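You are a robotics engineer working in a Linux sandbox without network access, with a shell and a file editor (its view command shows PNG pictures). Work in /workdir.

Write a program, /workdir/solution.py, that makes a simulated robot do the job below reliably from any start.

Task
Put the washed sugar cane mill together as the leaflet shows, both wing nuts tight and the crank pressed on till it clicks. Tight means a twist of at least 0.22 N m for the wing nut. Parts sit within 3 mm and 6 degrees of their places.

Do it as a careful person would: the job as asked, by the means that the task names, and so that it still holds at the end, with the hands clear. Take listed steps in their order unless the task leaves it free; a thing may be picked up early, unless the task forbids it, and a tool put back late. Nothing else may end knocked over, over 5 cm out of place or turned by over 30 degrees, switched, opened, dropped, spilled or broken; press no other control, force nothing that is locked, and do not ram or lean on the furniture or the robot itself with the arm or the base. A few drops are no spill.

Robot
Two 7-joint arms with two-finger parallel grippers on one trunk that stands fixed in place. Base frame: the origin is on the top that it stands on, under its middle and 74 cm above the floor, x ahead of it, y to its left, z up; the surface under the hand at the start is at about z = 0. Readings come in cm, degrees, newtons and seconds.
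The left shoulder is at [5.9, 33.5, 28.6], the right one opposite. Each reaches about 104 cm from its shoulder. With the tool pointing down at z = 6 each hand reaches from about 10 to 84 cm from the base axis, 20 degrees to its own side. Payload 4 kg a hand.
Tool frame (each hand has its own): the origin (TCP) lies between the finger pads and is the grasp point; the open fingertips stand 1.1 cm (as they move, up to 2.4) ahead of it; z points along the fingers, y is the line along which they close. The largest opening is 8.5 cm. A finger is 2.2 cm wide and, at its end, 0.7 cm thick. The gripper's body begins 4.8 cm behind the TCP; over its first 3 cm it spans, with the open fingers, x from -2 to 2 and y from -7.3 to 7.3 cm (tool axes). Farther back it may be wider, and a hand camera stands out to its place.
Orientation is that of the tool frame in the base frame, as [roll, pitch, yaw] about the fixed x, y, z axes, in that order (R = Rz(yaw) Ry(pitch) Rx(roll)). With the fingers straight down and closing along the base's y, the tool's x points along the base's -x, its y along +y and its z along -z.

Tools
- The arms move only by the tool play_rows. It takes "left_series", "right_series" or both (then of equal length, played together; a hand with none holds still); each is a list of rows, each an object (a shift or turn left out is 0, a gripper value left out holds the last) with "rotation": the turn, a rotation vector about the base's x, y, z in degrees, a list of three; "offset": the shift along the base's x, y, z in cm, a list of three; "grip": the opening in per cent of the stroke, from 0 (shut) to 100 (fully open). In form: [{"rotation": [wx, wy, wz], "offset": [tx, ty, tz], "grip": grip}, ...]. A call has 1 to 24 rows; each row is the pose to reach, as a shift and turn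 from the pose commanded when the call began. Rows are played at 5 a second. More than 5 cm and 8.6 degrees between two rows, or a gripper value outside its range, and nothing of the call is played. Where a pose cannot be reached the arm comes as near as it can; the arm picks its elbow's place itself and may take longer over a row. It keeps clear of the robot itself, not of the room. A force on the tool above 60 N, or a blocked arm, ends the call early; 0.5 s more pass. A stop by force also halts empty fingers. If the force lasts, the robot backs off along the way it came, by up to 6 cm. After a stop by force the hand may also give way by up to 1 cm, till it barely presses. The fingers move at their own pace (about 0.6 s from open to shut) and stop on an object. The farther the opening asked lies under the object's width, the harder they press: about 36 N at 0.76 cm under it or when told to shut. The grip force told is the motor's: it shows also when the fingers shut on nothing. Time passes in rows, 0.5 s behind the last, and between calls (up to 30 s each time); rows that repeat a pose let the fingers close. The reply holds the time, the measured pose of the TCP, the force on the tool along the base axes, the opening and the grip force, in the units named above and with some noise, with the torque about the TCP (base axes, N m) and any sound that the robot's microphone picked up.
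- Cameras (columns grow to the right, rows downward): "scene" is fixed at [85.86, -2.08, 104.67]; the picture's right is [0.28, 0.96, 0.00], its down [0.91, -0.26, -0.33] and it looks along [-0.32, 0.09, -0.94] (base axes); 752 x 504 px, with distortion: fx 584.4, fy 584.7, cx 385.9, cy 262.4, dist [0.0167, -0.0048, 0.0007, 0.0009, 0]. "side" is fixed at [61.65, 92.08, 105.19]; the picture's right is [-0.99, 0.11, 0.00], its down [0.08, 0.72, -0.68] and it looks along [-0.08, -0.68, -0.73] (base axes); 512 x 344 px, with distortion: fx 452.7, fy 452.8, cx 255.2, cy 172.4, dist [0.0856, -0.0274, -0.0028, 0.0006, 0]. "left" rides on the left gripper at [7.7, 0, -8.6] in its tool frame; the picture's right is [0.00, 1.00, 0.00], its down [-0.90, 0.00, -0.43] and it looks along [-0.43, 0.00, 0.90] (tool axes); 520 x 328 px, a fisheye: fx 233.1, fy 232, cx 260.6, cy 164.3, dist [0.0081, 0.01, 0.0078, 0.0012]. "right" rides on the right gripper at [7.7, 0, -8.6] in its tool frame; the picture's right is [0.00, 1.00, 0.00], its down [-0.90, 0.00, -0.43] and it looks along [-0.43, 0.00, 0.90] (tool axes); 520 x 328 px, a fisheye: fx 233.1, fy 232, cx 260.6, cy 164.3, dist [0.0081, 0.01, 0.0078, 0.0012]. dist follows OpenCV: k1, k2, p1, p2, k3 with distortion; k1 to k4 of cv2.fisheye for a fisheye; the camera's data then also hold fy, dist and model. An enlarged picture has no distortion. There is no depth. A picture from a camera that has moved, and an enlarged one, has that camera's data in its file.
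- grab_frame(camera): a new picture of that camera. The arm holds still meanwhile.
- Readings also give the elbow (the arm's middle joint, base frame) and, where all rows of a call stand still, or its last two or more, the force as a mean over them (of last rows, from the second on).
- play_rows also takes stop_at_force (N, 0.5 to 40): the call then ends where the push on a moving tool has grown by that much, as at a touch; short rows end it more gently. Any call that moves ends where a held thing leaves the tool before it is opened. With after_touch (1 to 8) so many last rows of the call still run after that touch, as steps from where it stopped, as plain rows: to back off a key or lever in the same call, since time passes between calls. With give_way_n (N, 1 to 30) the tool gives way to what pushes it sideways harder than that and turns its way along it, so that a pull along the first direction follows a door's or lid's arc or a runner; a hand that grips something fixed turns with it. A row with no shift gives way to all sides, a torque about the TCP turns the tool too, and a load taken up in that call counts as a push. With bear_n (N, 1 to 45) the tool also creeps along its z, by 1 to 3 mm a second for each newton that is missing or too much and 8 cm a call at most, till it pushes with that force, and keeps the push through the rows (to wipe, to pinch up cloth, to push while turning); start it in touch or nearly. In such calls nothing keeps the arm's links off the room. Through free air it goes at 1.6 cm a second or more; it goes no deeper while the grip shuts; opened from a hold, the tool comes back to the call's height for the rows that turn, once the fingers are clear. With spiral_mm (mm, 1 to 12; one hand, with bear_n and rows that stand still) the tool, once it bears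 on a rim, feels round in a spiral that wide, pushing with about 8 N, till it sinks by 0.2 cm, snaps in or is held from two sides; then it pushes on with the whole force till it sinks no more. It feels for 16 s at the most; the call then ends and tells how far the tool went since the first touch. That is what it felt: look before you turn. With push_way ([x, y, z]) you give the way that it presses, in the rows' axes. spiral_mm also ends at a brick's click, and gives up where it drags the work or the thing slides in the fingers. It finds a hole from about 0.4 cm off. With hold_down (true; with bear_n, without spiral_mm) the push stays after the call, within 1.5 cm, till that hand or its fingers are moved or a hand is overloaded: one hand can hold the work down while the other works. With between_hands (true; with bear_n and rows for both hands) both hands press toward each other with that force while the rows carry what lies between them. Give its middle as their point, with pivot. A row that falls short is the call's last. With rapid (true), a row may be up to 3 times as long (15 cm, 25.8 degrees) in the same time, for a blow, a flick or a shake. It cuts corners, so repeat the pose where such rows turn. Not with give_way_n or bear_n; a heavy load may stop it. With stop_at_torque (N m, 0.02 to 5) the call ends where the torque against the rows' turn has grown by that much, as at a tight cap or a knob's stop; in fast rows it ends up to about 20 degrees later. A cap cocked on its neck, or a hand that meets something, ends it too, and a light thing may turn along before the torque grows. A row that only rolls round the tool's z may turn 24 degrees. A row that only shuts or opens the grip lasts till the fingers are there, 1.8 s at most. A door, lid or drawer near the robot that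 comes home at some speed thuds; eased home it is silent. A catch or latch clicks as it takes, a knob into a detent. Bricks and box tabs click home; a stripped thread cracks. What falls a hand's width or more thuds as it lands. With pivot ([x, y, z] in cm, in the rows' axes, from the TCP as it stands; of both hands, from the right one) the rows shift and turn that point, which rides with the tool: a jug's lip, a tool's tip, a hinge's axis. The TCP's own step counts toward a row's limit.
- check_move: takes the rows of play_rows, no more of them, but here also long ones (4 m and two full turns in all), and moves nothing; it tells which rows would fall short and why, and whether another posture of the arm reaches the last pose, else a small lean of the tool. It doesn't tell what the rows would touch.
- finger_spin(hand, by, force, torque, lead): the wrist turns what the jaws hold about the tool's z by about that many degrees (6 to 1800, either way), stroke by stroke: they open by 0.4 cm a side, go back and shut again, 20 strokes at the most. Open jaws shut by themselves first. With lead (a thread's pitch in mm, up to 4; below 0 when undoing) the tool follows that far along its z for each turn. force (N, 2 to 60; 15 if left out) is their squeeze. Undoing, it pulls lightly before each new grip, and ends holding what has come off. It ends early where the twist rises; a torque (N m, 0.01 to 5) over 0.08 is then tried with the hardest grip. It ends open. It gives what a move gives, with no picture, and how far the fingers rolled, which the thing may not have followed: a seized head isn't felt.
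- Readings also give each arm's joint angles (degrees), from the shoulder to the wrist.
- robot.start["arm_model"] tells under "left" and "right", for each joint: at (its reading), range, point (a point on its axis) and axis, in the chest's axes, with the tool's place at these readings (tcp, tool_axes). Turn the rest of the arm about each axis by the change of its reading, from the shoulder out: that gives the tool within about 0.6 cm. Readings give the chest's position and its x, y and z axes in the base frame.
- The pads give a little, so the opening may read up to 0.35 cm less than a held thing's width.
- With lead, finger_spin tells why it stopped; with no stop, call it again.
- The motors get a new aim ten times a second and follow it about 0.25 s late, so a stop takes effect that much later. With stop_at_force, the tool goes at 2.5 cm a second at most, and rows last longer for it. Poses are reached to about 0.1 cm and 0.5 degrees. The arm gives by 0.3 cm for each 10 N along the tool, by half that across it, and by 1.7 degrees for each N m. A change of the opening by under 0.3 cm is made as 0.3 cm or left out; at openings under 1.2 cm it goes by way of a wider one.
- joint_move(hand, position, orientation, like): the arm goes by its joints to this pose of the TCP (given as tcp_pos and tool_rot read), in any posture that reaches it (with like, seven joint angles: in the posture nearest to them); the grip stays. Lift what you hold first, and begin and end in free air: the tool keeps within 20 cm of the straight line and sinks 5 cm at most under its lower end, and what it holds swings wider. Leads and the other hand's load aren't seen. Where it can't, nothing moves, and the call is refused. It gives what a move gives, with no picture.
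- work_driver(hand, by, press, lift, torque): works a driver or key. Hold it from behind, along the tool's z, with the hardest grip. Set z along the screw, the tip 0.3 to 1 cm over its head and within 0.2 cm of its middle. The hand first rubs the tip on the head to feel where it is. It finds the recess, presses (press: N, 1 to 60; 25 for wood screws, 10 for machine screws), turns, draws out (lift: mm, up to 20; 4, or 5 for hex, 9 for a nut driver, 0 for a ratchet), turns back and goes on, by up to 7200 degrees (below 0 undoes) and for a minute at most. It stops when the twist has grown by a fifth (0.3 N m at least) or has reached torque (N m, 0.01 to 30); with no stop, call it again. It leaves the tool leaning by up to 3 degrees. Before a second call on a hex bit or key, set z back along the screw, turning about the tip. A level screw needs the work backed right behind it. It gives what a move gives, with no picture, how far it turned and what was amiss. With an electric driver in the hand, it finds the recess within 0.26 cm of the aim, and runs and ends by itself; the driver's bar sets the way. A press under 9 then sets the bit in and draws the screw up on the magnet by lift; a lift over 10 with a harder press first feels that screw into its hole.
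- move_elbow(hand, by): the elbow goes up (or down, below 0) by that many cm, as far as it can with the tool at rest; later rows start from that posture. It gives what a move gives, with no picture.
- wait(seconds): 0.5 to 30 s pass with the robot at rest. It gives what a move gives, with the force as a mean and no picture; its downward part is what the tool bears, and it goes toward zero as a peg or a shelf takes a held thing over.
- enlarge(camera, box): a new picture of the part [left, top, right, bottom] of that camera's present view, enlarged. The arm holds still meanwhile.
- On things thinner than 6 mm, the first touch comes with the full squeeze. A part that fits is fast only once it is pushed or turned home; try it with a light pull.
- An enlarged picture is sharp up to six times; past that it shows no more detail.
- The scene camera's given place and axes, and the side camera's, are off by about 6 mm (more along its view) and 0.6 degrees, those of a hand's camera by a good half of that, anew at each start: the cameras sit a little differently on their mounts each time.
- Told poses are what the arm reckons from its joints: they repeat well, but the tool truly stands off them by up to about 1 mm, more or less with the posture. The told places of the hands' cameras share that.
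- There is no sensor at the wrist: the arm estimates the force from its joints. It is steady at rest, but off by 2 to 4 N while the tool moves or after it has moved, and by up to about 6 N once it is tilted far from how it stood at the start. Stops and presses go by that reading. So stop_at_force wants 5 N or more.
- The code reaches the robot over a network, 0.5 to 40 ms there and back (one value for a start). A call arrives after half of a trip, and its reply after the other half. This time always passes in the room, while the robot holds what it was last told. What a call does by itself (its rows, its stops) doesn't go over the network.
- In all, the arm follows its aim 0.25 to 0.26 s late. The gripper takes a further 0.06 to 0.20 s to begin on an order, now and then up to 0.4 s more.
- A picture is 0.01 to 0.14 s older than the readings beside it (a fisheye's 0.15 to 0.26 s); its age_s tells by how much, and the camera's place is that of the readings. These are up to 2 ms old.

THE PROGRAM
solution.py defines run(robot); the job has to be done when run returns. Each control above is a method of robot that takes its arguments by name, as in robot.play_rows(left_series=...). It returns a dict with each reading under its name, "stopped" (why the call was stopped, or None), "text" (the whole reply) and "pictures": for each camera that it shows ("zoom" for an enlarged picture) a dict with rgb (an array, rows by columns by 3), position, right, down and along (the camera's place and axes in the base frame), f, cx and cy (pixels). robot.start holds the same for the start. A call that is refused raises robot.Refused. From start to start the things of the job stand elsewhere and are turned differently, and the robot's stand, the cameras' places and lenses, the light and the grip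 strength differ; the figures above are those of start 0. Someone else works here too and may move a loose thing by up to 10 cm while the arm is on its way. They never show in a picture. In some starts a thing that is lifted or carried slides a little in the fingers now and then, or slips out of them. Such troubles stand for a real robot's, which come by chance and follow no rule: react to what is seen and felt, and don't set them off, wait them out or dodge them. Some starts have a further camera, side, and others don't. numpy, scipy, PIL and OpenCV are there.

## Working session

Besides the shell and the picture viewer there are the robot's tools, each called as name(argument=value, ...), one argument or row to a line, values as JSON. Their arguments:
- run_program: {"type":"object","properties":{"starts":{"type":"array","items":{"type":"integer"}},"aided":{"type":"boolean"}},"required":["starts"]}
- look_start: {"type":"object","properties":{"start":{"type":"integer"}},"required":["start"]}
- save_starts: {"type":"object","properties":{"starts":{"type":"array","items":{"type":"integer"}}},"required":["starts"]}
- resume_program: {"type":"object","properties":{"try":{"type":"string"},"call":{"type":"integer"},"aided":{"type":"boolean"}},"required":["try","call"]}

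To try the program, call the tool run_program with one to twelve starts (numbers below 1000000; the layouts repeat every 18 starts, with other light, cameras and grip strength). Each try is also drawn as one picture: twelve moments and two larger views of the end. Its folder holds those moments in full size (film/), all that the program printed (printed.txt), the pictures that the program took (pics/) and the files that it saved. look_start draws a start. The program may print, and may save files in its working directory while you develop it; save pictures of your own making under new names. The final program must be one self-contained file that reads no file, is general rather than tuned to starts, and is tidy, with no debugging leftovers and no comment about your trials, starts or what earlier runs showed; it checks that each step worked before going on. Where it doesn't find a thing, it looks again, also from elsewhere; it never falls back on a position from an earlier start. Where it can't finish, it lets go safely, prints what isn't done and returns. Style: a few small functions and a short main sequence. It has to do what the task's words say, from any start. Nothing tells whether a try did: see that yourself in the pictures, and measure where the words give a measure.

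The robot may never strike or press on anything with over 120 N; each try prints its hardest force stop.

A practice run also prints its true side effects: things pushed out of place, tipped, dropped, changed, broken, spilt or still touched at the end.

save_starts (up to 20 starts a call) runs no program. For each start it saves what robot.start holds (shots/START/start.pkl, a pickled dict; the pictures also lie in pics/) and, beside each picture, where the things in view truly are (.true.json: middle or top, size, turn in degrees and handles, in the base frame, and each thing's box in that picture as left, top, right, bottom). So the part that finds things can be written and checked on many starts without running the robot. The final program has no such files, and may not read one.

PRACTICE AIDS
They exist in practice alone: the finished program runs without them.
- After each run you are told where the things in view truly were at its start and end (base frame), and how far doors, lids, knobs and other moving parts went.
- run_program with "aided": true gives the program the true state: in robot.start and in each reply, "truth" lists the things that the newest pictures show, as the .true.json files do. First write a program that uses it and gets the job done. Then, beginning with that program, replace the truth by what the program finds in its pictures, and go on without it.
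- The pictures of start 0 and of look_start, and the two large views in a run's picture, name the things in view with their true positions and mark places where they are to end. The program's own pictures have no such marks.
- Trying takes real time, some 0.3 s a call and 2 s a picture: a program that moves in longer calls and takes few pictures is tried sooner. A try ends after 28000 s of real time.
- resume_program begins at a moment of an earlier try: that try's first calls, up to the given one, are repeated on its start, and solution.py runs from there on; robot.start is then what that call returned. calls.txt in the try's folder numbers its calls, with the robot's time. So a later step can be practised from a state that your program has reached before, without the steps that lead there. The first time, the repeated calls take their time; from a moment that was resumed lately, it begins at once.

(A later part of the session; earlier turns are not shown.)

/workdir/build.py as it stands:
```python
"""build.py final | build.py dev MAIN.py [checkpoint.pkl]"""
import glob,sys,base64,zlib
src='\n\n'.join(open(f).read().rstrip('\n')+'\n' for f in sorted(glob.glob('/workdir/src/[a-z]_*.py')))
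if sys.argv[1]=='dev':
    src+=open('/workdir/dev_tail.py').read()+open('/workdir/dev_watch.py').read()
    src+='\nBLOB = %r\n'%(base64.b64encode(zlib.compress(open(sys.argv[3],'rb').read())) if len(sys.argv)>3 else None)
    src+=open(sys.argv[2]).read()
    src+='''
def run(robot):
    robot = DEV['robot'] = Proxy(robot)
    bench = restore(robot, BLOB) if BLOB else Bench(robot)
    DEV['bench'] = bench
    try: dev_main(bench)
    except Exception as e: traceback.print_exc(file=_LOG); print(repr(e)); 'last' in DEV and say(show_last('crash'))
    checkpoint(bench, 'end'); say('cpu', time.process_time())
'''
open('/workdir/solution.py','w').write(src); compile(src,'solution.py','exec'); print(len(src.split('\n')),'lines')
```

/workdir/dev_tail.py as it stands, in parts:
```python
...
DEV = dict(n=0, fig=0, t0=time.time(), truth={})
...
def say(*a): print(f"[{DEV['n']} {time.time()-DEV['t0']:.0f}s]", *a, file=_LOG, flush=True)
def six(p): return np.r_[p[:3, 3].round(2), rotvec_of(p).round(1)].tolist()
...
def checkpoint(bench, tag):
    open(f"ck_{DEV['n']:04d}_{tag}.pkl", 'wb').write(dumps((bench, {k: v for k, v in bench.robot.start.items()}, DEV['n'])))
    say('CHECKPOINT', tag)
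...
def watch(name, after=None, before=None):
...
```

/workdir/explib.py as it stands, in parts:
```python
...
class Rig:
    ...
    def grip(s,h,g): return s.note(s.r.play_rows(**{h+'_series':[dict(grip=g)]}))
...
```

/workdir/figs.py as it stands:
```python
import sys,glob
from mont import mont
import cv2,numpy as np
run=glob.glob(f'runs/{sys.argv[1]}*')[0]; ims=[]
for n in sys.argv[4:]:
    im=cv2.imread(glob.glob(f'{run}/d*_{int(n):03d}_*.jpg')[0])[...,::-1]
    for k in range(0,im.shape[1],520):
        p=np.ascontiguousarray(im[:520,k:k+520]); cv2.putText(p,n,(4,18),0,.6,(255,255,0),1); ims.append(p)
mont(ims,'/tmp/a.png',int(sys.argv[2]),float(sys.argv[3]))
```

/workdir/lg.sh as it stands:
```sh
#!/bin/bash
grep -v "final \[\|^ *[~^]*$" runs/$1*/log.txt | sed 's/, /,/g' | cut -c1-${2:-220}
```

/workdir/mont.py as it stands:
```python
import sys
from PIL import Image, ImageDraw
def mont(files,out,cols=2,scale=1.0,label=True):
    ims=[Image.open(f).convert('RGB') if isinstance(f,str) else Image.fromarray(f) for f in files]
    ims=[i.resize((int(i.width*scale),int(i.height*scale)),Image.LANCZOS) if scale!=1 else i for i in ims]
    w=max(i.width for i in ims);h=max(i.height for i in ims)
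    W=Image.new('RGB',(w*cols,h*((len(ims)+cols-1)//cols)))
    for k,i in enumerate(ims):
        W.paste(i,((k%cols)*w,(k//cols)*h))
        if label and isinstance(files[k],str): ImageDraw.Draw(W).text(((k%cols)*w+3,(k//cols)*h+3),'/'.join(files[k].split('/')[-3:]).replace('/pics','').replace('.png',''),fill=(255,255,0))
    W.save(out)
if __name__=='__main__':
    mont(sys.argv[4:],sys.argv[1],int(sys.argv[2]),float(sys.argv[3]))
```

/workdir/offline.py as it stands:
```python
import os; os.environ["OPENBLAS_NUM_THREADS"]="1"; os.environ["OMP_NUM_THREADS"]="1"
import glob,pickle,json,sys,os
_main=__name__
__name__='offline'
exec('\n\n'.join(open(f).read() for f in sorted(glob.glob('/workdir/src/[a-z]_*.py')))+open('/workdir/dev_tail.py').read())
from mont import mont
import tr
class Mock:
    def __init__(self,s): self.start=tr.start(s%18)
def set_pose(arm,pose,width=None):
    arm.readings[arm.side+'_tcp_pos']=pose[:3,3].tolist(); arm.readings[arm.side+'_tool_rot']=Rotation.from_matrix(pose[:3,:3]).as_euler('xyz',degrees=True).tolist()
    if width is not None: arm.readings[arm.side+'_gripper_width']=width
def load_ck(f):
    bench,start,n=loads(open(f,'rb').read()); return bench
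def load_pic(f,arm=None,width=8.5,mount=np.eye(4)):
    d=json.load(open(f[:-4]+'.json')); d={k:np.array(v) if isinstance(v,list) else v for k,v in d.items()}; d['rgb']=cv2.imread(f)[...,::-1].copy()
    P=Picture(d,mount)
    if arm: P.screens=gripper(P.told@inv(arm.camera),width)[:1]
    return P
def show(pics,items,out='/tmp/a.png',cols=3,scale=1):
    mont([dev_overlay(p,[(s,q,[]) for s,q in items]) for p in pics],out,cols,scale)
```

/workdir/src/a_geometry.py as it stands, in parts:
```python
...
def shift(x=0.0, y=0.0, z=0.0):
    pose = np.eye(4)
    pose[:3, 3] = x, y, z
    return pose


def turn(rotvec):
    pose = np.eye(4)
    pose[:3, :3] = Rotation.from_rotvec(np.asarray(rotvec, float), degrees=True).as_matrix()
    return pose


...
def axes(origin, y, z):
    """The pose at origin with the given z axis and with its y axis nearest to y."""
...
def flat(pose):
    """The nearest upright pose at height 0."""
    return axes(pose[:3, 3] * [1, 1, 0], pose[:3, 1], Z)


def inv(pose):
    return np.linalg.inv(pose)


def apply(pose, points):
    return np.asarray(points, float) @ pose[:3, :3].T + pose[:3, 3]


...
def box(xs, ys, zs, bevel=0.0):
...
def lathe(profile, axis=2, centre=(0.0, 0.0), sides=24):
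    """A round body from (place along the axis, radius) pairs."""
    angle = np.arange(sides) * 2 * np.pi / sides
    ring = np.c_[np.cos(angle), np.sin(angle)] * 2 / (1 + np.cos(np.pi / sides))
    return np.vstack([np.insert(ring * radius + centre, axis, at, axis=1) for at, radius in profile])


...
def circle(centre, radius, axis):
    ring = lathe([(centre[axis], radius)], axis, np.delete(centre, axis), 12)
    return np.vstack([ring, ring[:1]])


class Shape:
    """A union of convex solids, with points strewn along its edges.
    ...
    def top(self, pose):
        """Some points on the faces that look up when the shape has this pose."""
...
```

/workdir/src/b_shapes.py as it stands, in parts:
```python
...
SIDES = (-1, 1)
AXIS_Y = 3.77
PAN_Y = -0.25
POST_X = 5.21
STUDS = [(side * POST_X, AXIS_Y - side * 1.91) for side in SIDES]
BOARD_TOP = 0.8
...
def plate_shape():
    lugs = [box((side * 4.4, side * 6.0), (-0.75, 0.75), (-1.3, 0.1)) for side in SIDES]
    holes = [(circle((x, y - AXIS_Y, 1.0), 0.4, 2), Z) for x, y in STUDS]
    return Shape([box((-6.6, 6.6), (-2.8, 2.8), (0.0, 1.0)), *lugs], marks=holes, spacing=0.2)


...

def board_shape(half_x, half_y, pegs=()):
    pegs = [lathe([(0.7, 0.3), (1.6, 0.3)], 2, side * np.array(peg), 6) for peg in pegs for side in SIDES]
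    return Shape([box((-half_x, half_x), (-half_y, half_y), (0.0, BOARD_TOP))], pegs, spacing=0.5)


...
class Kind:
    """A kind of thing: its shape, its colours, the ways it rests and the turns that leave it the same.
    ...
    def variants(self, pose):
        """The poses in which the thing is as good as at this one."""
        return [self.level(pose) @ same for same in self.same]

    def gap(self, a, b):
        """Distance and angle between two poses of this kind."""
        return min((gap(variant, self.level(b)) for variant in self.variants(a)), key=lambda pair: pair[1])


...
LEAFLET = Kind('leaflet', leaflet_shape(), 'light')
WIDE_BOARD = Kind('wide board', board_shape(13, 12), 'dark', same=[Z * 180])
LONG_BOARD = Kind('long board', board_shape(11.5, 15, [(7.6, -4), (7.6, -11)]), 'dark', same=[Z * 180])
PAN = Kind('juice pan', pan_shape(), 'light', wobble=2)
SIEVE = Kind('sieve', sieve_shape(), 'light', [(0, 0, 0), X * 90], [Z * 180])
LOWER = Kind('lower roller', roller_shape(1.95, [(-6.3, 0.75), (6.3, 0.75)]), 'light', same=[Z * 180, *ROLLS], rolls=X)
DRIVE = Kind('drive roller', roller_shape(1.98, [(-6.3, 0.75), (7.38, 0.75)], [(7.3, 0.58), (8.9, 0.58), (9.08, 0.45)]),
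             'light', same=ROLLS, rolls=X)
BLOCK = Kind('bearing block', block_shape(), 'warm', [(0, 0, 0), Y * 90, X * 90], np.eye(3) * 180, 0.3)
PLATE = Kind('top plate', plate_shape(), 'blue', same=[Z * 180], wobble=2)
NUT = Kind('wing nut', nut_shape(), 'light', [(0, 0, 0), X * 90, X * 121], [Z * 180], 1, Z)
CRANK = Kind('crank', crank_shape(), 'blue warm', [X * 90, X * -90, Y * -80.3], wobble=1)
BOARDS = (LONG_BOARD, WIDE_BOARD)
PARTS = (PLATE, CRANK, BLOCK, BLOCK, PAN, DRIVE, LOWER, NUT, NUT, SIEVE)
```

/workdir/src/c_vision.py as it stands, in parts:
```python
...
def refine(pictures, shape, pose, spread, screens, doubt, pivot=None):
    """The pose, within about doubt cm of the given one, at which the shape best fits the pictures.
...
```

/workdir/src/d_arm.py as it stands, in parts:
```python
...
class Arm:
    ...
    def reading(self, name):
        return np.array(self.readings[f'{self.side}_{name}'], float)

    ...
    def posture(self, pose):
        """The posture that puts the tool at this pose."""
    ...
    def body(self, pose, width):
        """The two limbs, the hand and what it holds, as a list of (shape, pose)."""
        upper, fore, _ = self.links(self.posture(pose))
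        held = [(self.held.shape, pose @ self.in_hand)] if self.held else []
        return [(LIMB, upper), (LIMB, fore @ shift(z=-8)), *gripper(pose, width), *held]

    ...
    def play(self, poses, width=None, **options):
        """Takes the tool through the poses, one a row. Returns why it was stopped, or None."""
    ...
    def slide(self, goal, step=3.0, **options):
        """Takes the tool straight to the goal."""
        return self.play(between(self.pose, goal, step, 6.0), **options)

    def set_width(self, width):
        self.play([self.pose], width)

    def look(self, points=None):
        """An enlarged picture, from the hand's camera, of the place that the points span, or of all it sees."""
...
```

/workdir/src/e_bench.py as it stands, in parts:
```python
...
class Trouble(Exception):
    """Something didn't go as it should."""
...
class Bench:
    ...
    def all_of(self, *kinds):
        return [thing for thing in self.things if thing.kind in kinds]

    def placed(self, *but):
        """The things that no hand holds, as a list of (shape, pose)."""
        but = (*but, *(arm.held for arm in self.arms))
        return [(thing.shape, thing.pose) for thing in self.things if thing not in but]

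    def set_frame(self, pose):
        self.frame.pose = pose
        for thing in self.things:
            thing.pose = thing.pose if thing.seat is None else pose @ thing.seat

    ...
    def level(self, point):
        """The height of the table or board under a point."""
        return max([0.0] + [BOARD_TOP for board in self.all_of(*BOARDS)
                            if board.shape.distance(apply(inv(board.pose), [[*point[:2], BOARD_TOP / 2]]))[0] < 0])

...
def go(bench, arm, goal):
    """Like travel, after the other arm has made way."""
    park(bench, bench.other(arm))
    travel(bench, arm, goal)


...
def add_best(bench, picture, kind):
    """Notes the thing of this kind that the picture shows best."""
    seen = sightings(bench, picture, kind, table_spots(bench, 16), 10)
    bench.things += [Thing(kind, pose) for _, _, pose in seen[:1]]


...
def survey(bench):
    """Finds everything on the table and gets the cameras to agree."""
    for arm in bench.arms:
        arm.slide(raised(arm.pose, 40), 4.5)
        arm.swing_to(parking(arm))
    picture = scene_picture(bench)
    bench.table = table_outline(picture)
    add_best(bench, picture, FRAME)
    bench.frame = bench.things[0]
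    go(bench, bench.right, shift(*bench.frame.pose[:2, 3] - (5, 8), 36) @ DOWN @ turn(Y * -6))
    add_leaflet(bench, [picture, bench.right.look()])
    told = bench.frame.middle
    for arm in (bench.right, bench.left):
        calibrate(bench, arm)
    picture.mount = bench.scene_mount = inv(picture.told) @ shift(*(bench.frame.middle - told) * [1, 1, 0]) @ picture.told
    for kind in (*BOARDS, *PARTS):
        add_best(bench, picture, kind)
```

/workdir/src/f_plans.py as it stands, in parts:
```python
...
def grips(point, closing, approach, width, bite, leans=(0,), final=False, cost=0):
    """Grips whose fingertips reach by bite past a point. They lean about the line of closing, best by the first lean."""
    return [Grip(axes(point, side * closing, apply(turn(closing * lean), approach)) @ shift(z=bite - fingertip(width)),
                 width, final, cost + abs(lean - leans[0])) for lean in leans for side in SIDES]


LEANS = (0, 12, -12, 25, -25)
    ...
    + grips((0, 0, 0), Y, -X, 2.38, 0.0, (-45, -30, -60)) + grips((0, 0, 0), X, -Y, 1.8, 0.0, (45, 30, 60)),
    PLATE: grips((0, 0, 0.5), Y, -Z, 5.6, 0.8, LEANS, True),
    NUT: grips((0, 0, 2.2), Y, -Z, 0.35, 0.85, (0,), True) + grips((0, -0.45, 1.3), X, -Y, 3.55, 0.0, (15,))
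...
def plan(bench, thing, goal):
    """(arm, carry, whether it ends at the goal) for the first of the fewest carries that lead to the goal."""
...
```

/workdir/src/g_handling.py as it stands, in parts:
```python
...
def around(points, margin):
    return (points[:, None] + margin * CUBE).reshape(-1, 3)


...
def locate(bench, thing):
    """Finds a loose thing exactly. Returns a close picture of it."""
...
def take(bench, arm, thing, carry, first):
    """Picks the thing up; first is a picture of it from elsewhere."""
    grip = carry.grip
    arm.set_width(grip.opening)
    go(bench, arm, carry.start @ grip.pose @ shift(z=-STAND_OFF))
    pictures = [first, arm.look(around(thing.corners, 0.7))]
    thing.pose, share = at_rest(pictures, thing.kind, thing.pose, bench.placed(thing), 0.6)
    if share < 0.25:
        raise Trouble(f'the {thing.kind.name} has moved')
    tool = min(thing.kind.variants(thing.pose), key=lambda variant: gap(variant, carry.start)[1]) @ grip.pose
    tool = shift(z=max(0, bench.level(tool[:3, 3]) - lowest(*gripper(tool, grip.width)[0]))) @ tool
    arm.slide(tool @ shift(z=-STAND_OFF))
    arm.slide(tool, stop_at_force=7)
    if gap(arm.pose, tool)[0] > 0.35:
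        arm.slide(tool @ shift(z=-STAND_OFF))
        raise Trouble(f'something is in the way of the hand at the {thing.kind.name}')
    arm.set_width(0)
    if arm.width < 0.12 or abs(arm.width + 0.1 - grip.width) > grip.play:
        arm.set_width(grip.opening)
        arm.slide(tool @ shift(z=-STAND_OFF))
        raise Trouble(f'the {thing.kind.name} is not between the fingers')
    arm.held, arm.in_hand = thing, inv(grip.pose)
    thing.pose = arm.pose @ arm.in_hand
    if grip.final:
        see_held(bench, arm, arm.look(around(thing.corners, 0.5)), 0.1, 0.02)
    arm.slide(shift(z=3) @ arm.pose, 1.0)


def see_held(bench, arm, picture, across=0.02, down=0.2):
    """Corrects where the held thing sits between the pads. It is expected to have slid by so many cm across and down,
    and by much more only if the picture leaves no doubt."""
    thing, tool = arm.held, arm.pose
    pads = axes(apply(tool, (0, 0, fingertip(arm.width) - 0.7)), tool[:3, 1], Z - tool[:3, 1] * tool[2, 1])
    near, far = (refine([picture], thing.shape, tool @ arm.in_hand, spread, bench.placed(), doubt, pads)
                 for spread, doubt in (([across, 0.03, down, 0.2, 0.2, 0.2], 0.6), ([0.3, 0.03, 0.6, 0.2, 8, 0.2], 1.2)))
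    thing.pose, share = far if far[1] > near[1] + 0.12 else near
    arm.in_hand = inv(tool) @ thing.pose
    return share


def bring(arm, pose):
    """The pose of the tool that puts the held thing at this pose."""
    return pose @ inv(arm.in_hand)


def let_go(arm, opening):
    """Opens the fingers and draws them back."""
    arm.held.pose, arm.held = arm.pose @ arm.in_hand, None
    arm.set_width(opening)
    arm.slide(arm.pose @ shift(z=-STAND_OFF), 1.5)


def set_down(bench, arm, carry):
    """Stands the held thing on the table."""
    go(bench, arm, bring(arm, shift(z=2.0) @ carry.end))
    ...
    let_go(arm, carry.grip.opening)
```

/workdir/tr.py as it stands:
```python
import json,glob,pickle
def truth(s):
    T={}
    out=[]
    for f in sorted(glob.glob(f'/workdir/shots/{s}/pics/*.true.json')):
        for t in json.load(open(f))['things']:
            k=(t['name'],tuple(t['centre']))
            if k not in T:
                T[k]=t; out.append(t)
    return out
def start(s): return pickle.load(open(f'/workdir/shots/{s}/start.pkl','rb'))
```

```bash
cd /workdir && python3 figs.py 017 3 1 23 24 25 26; ls runs/017_start4/*inspect*
```

```text
runs/017_start4/d0156_001_inspect.jpg
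runs/017_start4/d0183_008_inspect.jpg
runs/017_start4/d0213_015_inspect.jpg
runs/017_start4/d0244_022_inspect.jpg
```

View /tmp/a.png

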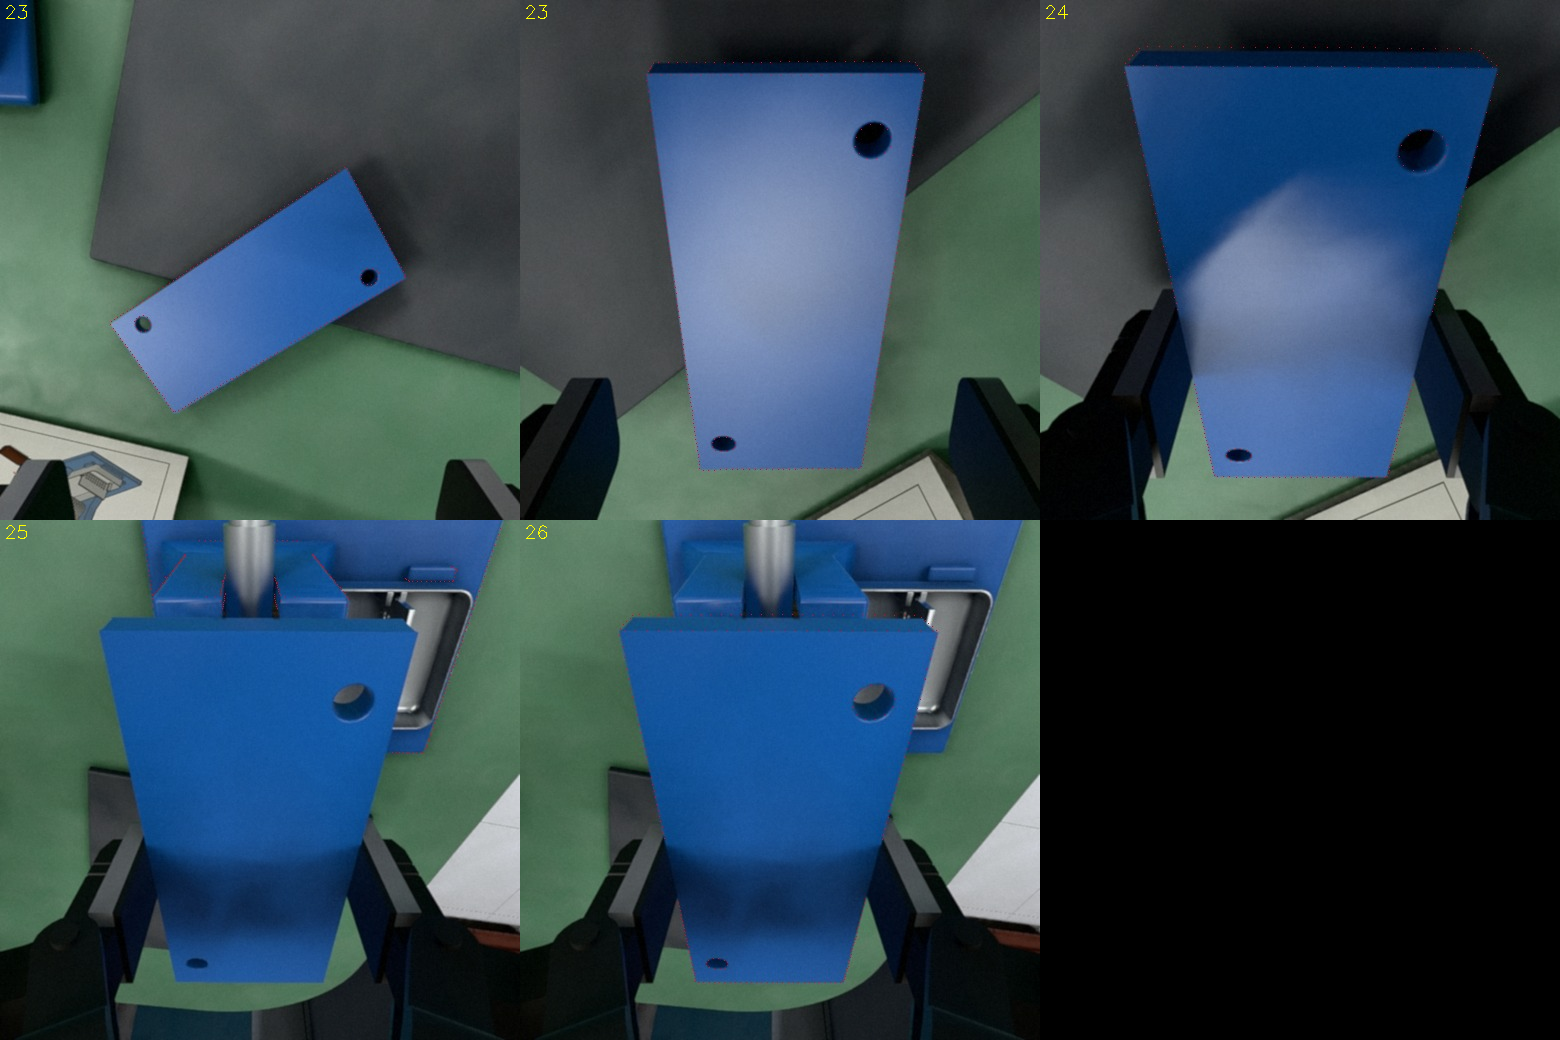

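```bash
cd /workdir && python3 - <<'E'
import tr
for s in range(18):
    T={t['name']:t for t in tr.truth(s)}
    f=T['blue mill frame']['yaw']
    print(s,f,[round((T[n]['yaw']-f+180)%360-180) for n in ('long dark parts board','wide dark parts board','cane mill leaflet') if n in T], [ (round((T[n]['yaw']-f+180)%360-180),T[n]['tilt'],T[n]['foot_top_z']) for n in ('mill crank','fluted drive roller','sieve plate','blue top plate','juice pan') if n in T])
E
cat mkbench.py
```

```text
0 117.0 [22, 18, 14] [(112, 90, [0.8, 3.4]), (112, 90, [0.8, 4.8]), (18, 0, [0.8, 5.0]), (-71, 4, [-0.1, 3.3]), (110, 0, [0.8, 3.0])]
1 69.0 [16, 23, 18] [(106, 90, [0.8, 3.4]), (103, 90, [0.8, 4.8]), (23, 0, [0.8, 5.0]), (23, 0, [0.8, 3.1]), (108, 0, [0.8, 3.0])]
2 128.0 [8, 7, 1] [(98, 90, [0.8, 3.4]), (98, 90, [0.8, 4.8]), (7, 0, [0.8, 5.0]), (-37, 0, [0.8, 3.1]), (173, 7, [0.0, 3.6])]
3 164.0 [-15, -29, -33] [(75, 90, [0.8, 3.4]), (74, 90, [0.8, 4.8]), (-29, 0, [0.8, 5.0]), (48, 4, [-0.1, 3.3]), (19, 4, [0.0, 3.3])]
4 102.0 [-12, -12, -11] [(78, 90, [0.8, 3.4]), (78, 90, [0.8, 4.8]), (-12, 0, [0.8, 5.0]), (35, 4, [-0.1, 3.3]), (-12, 0, [0.8, 3.0])]
5 99.0 [-6, -9, -20] [(84, 90, [0.8, 3.4]), (84, 90, [0.8, 4.8]), (-9, 0, [0.8, 5.0]), (80, 0, [0.8, 3.1]), (-9, 0, [0.8, 3.0])]
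6 127.0 [4, 8, 1] [(94, 90, [0.8, 3.4]), (94, 90, [0.8, 4.8]), (8, 0, [0.8, 5.0]), (-78, 4, [-0.1, 3.3]), (-168, 0, [0.8, 3.0])]
7 73.0 [20, 17, 20] [(110, 90, [0.8, 3.4]), (110, 90, [0.8, 4.8]), (17, 0, [0.8, 5.0]), (17, 0, [0.8, 3.1]), (-78, 5, [0.0, 3.5])]
8 97.0 [-9, -1, -7] [(81, 90, [0.8, 3.4]), (78, 90, [0.8, 4.8]), (-1, 0, [0.8, 5.0]), (-1, 0, [0.8, 3.1]), (50, 4, [0.0, 3.4])]
9 140.0 [12, -5, -6] [(102, 90, [0.8, 3.4]), (100, 90, [0.8, 4.8]), (-5, 0, [0.8, 5.0]), (179, 0, [0.8, 3.1]), (29, 0, [0.8, 3.0])]
10 126.0 [11, 9, 7] [(101, 90, [0.8, 3.4]), (101, 90, [0.8, 4.8]), (9, 0, [0.8, 5.0]), (-109, 4, [-0.1, 3.3]), (93, 0, [0.8, 3.0])]
11 125.0 [4, 10, 6] [(94, 90, [0.8, 3.4]), (94, 90, [0.8, 4.8]), (10, 0, [0.8, 5.0]), (10, 0, [0.8, 3.1]), (120, 0, [0.8, 3.0])]
12 153.0 [-18, -14, -24] [(72, 90, [0.8, 3.4]), (72, 90, [0.8, 4.8]), (-14, 0, [0.8, 5.0]), (23, 4, [-0.1, 3.3]), (78, 4, [0.0, 3.3])]
13 110.0 [17, 26, 28] [(107, 90, [0.8, 3.4]), (107, 90, [0.8, 4.8]), (26, 0, [0.8, 5.0]), (-38, 4, [-0.1, 3.3]), (-132, 0, [0.8, 3.0])]
14 112.0 [-19, -26, -24] [(71, 90, [0.8, 3.4]), (69, 90, [0.8, 4.8]), (-26, 0, [0.8, 5.0]), (-116, 4, [-0.1, 3.3]), (-159, 5, [0.0, 3.7])]
15 152.0 [-20, -22] [(70, 90, [0.8, 3.4]), (70, 90, [0.8, 4.8]), (-17, 0, [0.8, 5.0]), (-17, 0, [0.8, 3.1]), (15, 5, [0.0, 3.5])]
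16 109.0 [-25, -14, -29] [(65, 90, [0.8, 3.4]), (63, 90, [0.8, 4.8]), (-14, 0, [0.8, 5.0]), (-14, 0, [0.8, 3.1]), (121, 0, [0.8, 3.0])]
17 126.0 [18, 9, 17] [(108, 90, [0.8, 3.4]), (108, 90, [0.8, 4.8]), (9, 0, [0.8, 5.0]), (131, 4, [-0.1, 3.3]), (20, 7, [0.0, 3.5])]
exec(open('/workdir/offline.py').read())
import time
NAMES={'frame':'blue mill frame','leaflet':'cane mill leaflet','wide board':'wide dark parts board','long board':'long dark parts board','juice pan':'juice pan','sieve':'sieve plate','lower roller':'grooved lower roller','drive roller':'fluted drive roller','bearing block':'brass bearing block','top plate':'blue top plate','wing nut':'wing nut','crank':'mill crank'}
os.makedirs('benches',exist_ok=True)
for s in map(int,sys.argv[1:]):
    t0=time.time()
    L=pickle.load(open(glob.glob(f'runs/00[89]_start{s}/log.pkl')[0],'rb')); T=tr.truth(s%18)
    b=Bench(Mock(s)); b.robot=None
    for a in b.arms: a.robot=None; set_pose(a,parking(a))
    P=Picture(mosaic(L[1:10]),np.eye(4),b.fixtures); b.table=table_outline(P)
    add_best(b,P,FRAME); b.frame=b.things[0]
    def snap(th):
        c=[t for t in T if t['name']==NAMES[th.kind.name]]
        return min(c,key=lambda t:np.linalg.norm(th.middle-t['centre'])) if c else None
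    t=snap(b.frame); P.mount=inv(P.told)@shift(*(t['centre']-b.frame.middle)*[1,1,0])@P.told
    b.frame.pose=shift(*t['centre'][:2])@turn(Z*t['yaw'])
    t=[t for t in T if 'leaflet' in t['name']]
    if t: b.things.append(Thing(LEAFLET,shift(*t[0]['centre'][:2])@turn(Z*t[0]['yaw'])))
    out=[]
    for kind in (*BOARDS,*PARTS):
        seen=sightings(b,P,kind,table_spots(b,16),10)
        th=Thing(kind,seen[0][2] if seen else np.eye(4)); t=snap(th); e=np.linalg.norm(th.middle-t['centre']) if t else -1
        out.append(f"{'BAD ' if e>1.5 else ''}{kind.name.split()[-1]} {seen[0][0] if seen else 0:.1f}/{e:.1f}")
        if e>1.5: th.pose=shift(*t['centre'][:2],t['foot_top_z'][0])@turn(Z*t['yaw'])@(turn(Z*-90) if kind.rolls is X else np.eye(4))@kind.rests[min(len(kind.rests)-1,int(t["tilt"]>45))]
        elif t: th.pose=shift(*(t['centre']-th.middle)*[1,1,0])@th.pose
        b.things.append(th)
    print(s,', '.join(out),f'{time.time()-t0:.0f}s',flush=True)
    open(f'benches/{s%18}.pkl','wb').write(dumps((b,None,0)))
```

```bash
cd /workdir && python3 - <<'E'
import re
def sub(f,a,b):
    s=open(f).read(); assert s.count(a)==1,(f,a,s.count(a)); open(f,'w').write(s.replace(a,b))
B='src/b_shapes.py'
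sub(B,"(-0.75, 0.75), (-1.3, 0.1))","(-0.75, 0.75), (-1.5, 0.1))")
sub(B,"circle((x, y - AXIS_Y, 1.0), 0.4, 2)","circle((x, y - AXIS_Y, 0.8), 0.4, 2)")
sub(B,"box((-6.6, 6.6), (-2.8, 2.8), (0.0, 1.0))","box((-6.6, 6.6), (-2.8, 2.8), (0.0, 0.8))")
sub(B,'''def board_shape(half_x, half_y, pegs=()):
    pegs = [lathe([(0.7, 0.3), (1.6, 0.3)], 2, side * np.array(peg), 6) for peg in pegs for side in SIDES]
    return Shape([box((-half_x, half_x), (-half_y, half_y), (0.0, BOARD_TOP))], pegs, spacing=0.5)
''','''def board_shape(half_x, half_y, top, chocks, pegs=()):
    """A board with small chocks and pegs on it that reach up to top."""
    chocks = [box((x - 0.6, x + 0.6), (y - 0.38, y + 0.38), (0.7, top)) for x, y in chocks]
    pegs = [lathe([(0.7, 0.3), (top, 0.3)], 2, peg, 6) for peg in pegs]
    return Shape([box((-half_x, half_x), (-half_y, half_y), (0.0, BOARD_TOP))], chocks + pegs, spacing=0.5)
''')
sub(B,'''WIDE_BOARD = Kind('wide board', board_shape(13, 12), 'dark', same=[Z * 180])
LONG_BOARD = Kind('long board', board_shape(11.5, 15, [(7.6, -4), (7.6, -11)]), 'dark', same=[Z * 180])
''','''WIDE_BOARD = Kind('wide board', board_shape(13, 12, 1.8, itertools.product((2.9, 8.1), (-8.1, -6.9))), 'dark', same=[Z * 180])
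LONG_BOARD = Kind('long board', board_shape(11.5, 15, 1.6, itertools.product((-3.9, 2.1), (2.0, 5.4, 9.4, 12.9)),
                                            [(7.6, -3.8), (7.6, -10.8)]), 'dark', same=[Z * 180])
''')
sub('src/e_bench.py','''    for kind in (*BOARDS, *PARTS):
        add_best(bench, picture, kind)''','''    for kind in (*BOARDS, *PARTS):
        add_best(bench, picture, kind)
    for board in bench.all_of(*BOARDS):
        board.pose = board.kind.nearest(board.pose, bench.frame.pose)''')
sub(B,'''    def gap(self, a, b):''','''    def nearest(self, pose, like):
        """The variant of a pose that is turned most like another pose."""
        return min(self.variants(pose), key=lambda variant: gap(variant, like)[1])

    def gap(self, a, b):''')
sub(B,"        return min((gap(variant, self.level(b)) for variant in self.variants(a)), key=lambda pair: pair[1])","        return gap(self.nearest(a, self.level(b)), self.level(b))")
G='src/g_handling.py'
sub(G,"min(thing.kind.variants(thing.pose), key=lambda variant: gap(variant, carry.start)[1]) @ grip.pose","thing.kind.nearest(thing.pose, carry.start) @ grip.pose")
sub(G,"[0.3, 0.03, 0.6, 0.2, 8, 0.2]","[0.05, 0.03, 0.6, 0.2, 8, 0.2]")
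sub('src/f_plans.py',"PLATE: grips((0, 0, 0.5), Y, -Z, 5.6, 0.8, LEANS, True)","PLATE: grips((0, 0, 0.4), Y, -Z, 5.6, 0.8, LEANS, True)")
E
cat > src/h_steps.py <<'E'
# ---------------------------------------------------------------- fitting the parts

SEATS = {PAN: [shift(0, PAN_Y, 1.4)], SIEVE: [shift(0, PAN_Y - 3.5, 1.8)], LOWER: [shift(0, AXIS_Y, 6.35)],
         BLOCK: [shift(side * POST_X, AXIS_Y, 8.45) for side in SIDES], DRIVE: [shift(0, AXIS_Y, 10.55)],
         PLATE: [shift(0, AXIS_Y, 13.0)], NUT: [shift(*stud, 13.8) for stud in STUDS],
         CRANK: [shift(7.4, AXIS_Y, 10.55)]}
# The heights over its seat at which a part is lined up anew; it is lowered to the last one.
HEIGHTS = {PAN: (12.5, 1.3, 0), SIEVE: (2.6, 0), LOWER: (8.0, 0), BLOCK: (6.6, 4.2), DRIVE: (3.8, 0), PLATE: (2.7, 0),
           NUT: (1.9, 0.6), CRANK: (0,)}
TIGHT = 0.45


def see_frame(bench, arm, picture):
    """Corrects the frame's pose from a picture of the hand's camera."""
    frame = bench.frame
    screens = bench.placed(frame) + arm.body(arm.pose, arm.width)[4:]
    pose, share = refine([picture], frame.shape, flat(frame.pose), [0.2, 0.2, 0.05, 0.1, 0.1, 0.4], screens, 0.8)
    bench.set_frame(pose)
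    return share


def line_up(bench, arm, seat):
    """Brings the held part to a pose in the frame's axes, by sight of both."""
    thing = arm.held
    for _ in range(3):
        thing.pose = arm.pose @ arm.in_hand
        picture = arm.look(around(np.vstack([thing.corners, thing.corners - 2 * Z]), 0.5 + 3 / thing.shape.radius))
        see_frame(bench, arm, picture)
        see_held(bench, arm, picture)
        goal = bring(arm, bench.frame.pose @ seat)
        miss = gap(arm.pose, goal)
        arm.slide(goal)
        if miss[0] < 0.15 and miss[1] < 1.0:
            return


def lower_in(bench, arm, seat):
    """Lowers the held part into its seat."""
    thing, heights = arm.held, HEIGHTS[arm.held.kind]
    go(bench, arm, bring(arm, bench.frame.pose @ shift(z=heights[0] + 1) @ seat))
    for here, there in zip(heights, heights[1:]):
        line_up(bench, arm, shift(z=here) @ seat)
        goal = bring(arm, bench.frame.pose @ shift(z=there - 0.1) @ seat)
        arm.slide(goal, 0.5, stop_at_force=7)
        if (arm.pose - goal)[2, 3] > 0.5:
            arm.slide(shift(z=0.2) @ arm.pose)
            arm.play([arm.pose] * 3, bear_n=6, spiral_mm=4, push_way=[0, 0, -1])
        if (arm.pose - goal)[2, 3] > 0.5:
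            raise Trouble(f'the {thing.kind.name} does not go in')


def twist(arm):
    """The torque with which the held thing resists a turn about the tool's z."""
    return -arm.reading('wrist_torque') @ arm.pose[:3, 2]


def is_tight(arm):
    """Turns the nut on by small steps from a slack start. Tells whether it resists with the torque wanted."""
    slack = twist(arm)
    for _ in range(5):
        arm.play([arm.pose @ turn(Z * 3)] * 3)
        if twist(arm) - slack > TIGHT:
            return True
    return False


def screw_down(bench, arm, seat):
    """Turns the nut down its stud, half a turn to a grip, till it is tight."""
    height = (inv(bench.frame.pose @ seat) @ arm.pose @ arm.in_hand)[2, 3]
    for _ in range(24):
        start, angle = arm.pose, min(180, 135 - arm.posture(arm.pose)[5])
        if arm.play([start @ turn(Z * part) for part in np.linspace(0, angle, int(angle / 8) + 2)[1:]], stop_at_torque=0.4):
            if is_tight(arm):
                return
        if arm.posture(arm.pose)[5] > 60:
            arm.set_width(4.6)
            height = max(height - 0.04, 0.15)
            nut = axes(apply(bench.frame.pose @ seat, Z * height), -(arm.pose @ arm.in_hand)[:3, 1], Z)
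            arm.play([arm.pose @ turn(Z * -22.5 * k) for k in range(1, 9)], rapid=True)
            arm.slide(bring(arm, nut))
            arm.set_width(0)
        if arm.width < 0.12 or arm.width > 0.8:
            break
    raise Trouble('the wing nut does not get tight')


def fit_part(bench, thing, seat):
    for _ in range(4):
        picture = locate(bench, thing)
        goal = bench.frame.pose @ shift(z=HEIGHTS[thing.kind][-1]) @ seat
        arm, carry, final = plan(bench, thing, goal)
        take(bench, arm, thing, carry, picture)
        if final:
            seat = seat @ inv(goal) @ carry.end
            if thing.kind is CRANK:
                return
            lower_in(bench, arm, seat)
            if thing.kind is NUT:
                screw_down(bench, arm, seat)
                seat = axes(seat[:3, 3], (inv(bench.frame.pose) @ arm.pose @ arm.in_hand)[:3, 1], Z)
            let_go(arm, carry.grip.opening)
            thing.seat = seat
            bench.set_frame(bench.frame.pose)
            return
        set_down(bench, arm, carry)
E
cat >> dev_watch.py <<'E'
def dev_state(arm, tag): say(tag, six(inv(DEV['bench'].frame.pose) @ arm.pose @ arm.in_hand), 'F', arm.reading('wrist_force').tolist(), 'T', arm.reading('wrist_torque').tolist(), 'w', arm.width, 'roll', arm.posture(arm.pose).round()[5], arm.readings['time_s'])
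watch('lower_in', lambda r, bench, arm, seat: dev_state(arm, 'lowered'))
watch('is_tight', lambda r, arm: dev_state(arm, f'tight {r}'), lambda arm: dev_state(arm, 'stopped'))
E
cat > /tmp/m.py <<'E'
def dev_main(bench):
    arm=bench.left; thing=arm.held
    for board in bench.all_of(*BOARDS): board.pose = board.kind.nearest(board.pose, bench.frame.pose)
    let_go(arm,4); thing.seat=axes(SEATS[NUT][0][:3,3],(inv(bench.frame.pose)@thing.pose)[:3,1],Z); bench.set_frame(bench.frame.pose)
    fit_part(bench,[t for t in bench.all_of(NUT) if t.seat is None][0],SEATS[NUT][1]); checkpoint(bench,'nuts')
    fit_part(bench,bench.all_of(CRANK)[0],SEATS[CRANK][0]); checkpoint(bench,'crank')
E
python3 build.py dev /tmp/m.py runs/022_start4/ck_0501_end.pkl
```

```text
1517 lines
```

resume_program(
  try="022_start4",
  call=501,
  aided=true,
)

```text
start 4: the program ran to its end; ended at 738 s after 38 calls; force stops 0; side effects: none; picture: runs/023_start4/film.png
truly, at the start (base frame, cm): blue mill frame middle [52.2, -6.7, 7.6], turned 102.0 degrees; juice pan middle [50.5, -40.3, 1.9], turned 90.0 degrees; sieve plate middle [58.0, -27.0, 2.9], turned 90.0 degrees; grooved lower roller middle [47.5, 25.5, 2.8], turned 179.0 degrees; fluted drive roller middle [40.0, 26.9, 2.8], turned -180.0 degrees; brass bearing block middle [54.3, -46.8, 1.6], turned 79.0 degrees; brass bearing block middle [52.3, -24.7, 2.4], turned 112.0 degrees; blue top plate middle [38.8, -28.2, 1.6], turned 137.0 degrees; wing nut middle [55.3, 31.5, 1.6], turned -87.0 degrees; wing nut middle [56.9, 41.3, 0.8], turned 154.0 degrees; mill crank middle [59.1, 22.3, 2.1], turned 180.0 degrees; long dark parts board middle [51.0, 26.5, 0.8], turned 90.0 degrees; wide dark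 parts board middle [50.5, -32.5, 0.9], turned 90.0 degrees; cane mill leaflet middle [19.2, -6.0, 13.3], turned 91.0 degrees
truly, at the end (base frame, cm): blue mill frame middle [52.2, -6.7, 7.6], turned 102.0 degrees; juice pan middle [52.5, -6.5, 2.5], turned 102.0 degrees; sieve plate middle [55.9, -5.7, 3.9], turned 102.0 degrees; grooved lower roller middle [48.6, -7.6, 6.4], turned 13.0 degrees; fluted drive roller middle [48.2, -6.0, 10.6], turned 12.0 degrees; brass bearing block middle [49.7, -12.6, 8.5], turned 102.0 degrees; blue top plate middle [48.6, -7.4, 12.6], turned -77.0 degrees; wing nut middle [49.8, 45.5, 1.1], turned 1.0 degrees; wing nut middle [47.8, -13.0, 14.9], turned -138.0 degrees; mill crank middle [59.1, 22.3, 2.1], turned 180.0 degrees; long dark parts board middle [51.0, 26.5, 0.8], turned 90.0 degrees
Trouble('the wing nut is not between the fingers')
```

```bash
cd /workdir && ./lg.sh 023 200
```

```text
[501 50s] let go at [-5.25,5.72,13.69,0.1,-0.2,101.3] z 13.7 force [1.3,-1.3,-0.1]
[508 55s] sightings wing nut [(2.3,0.72),(2.3,0.72),(1.6,0.42),(1.37,0.34),(1.28,0.36),(0.95,0.24)] err [-0.03,-0.03,0.05] yaw -85.6/-87.0 tilt 88.9/90 (call 508)
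[508 59s] plan wing nut left grip 10 final False pick [-2.0,45.0,96.0,0.0,39.0,84.0] put [15.0,45.0,98.0,0.0,38.0,-76.0] [51.38,45.5,0.76]
[513 63s]    take ['wing nut'] moved [0.01,-0.06,-0.04,-18.2,-0.1,-1.0] share 0.66 fig 2 err [-0.05,0.03,0.01] yaw -86.6/-87.0 tilt 88.7/90 (call 513)
[517 66s] taken wing nut width 2.13 force 35.6 [-0.8,-0.9,-0.5] in hand [-0.0,0.0,0.0,0.0,0.0,0.0]
[522 75s] let go at [51.16,-10.61,0.7,89.4,-9.9,-10.0] z 0.71 force [-2.0,0.0,0.2]
[529 80s] sightings wing nut [(2.09,0.57),(2.05,0.57),(2.0,0.51),(1.88,0.41),(1.81,0.39),(1.81,0.38)] err [-0.06,-0.05,0.03] yaw 89.7/90.0 tilt 90.4/90 (call 529)
[529 81s] plan wing nut left grip 4 final False pick [12.0,61.0,66.0,5.0,79.0,10.0] put [42.0,77.0,59.0,-42.0,97.0,149.0] [52.5,45.5,0.0]
[534 85s]    take ['wing nut'] moved [0.0,-0.01,-0.01,-28.0,-0.4,1.0] share 0.66 fig 4 err [-0.05,-0.05,0.02] yaw 90.6/90.0 tilt 90.2/90 (call 534)
Traceback (most recent call last):
  File "solution.py",line 1514,in run
    try: dev_main(bench)
  File "solution.py",line 1507,in dev_main
    fit_part(bench,[t for t in bench.all_of(NUT) if t.seat is None][0],SEATS[NUT][1]); checkpoint(bench,'nuts')
  File "solution.py",line 1356,in fit_part
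    take(bench,arm,thing,carry,picture)
  File "solution.py",line 1452,in g
    r = f(*a,**k)
  File "solution.py",line 1225,in take
    raise Trouble(f'the {thing.kind.name} is not between the fingers')
<run_path>.Trouble: the wing nut is not between the fingers
[539 89s] [0.57,0.3]
[539 89s] CHECKPOINT end
[539 89s] cpu 10.453385834
```

```bash
cd /workdir && ls runs/023_start4; python3 figs.py 023 3 0.9 1 2 3 4
```

```text
calls.txt
ck_0539_end.pkl
d0508_001_inspect.jpg
d0513_002_take.jpg
d0529_003_inspect.jpg
d0534_004_take.jpg
d0539_005_crash.jpg
f002.pkl
f004.pkl
film
film.png
log.txt
pics
printed.txt
solution.py
```

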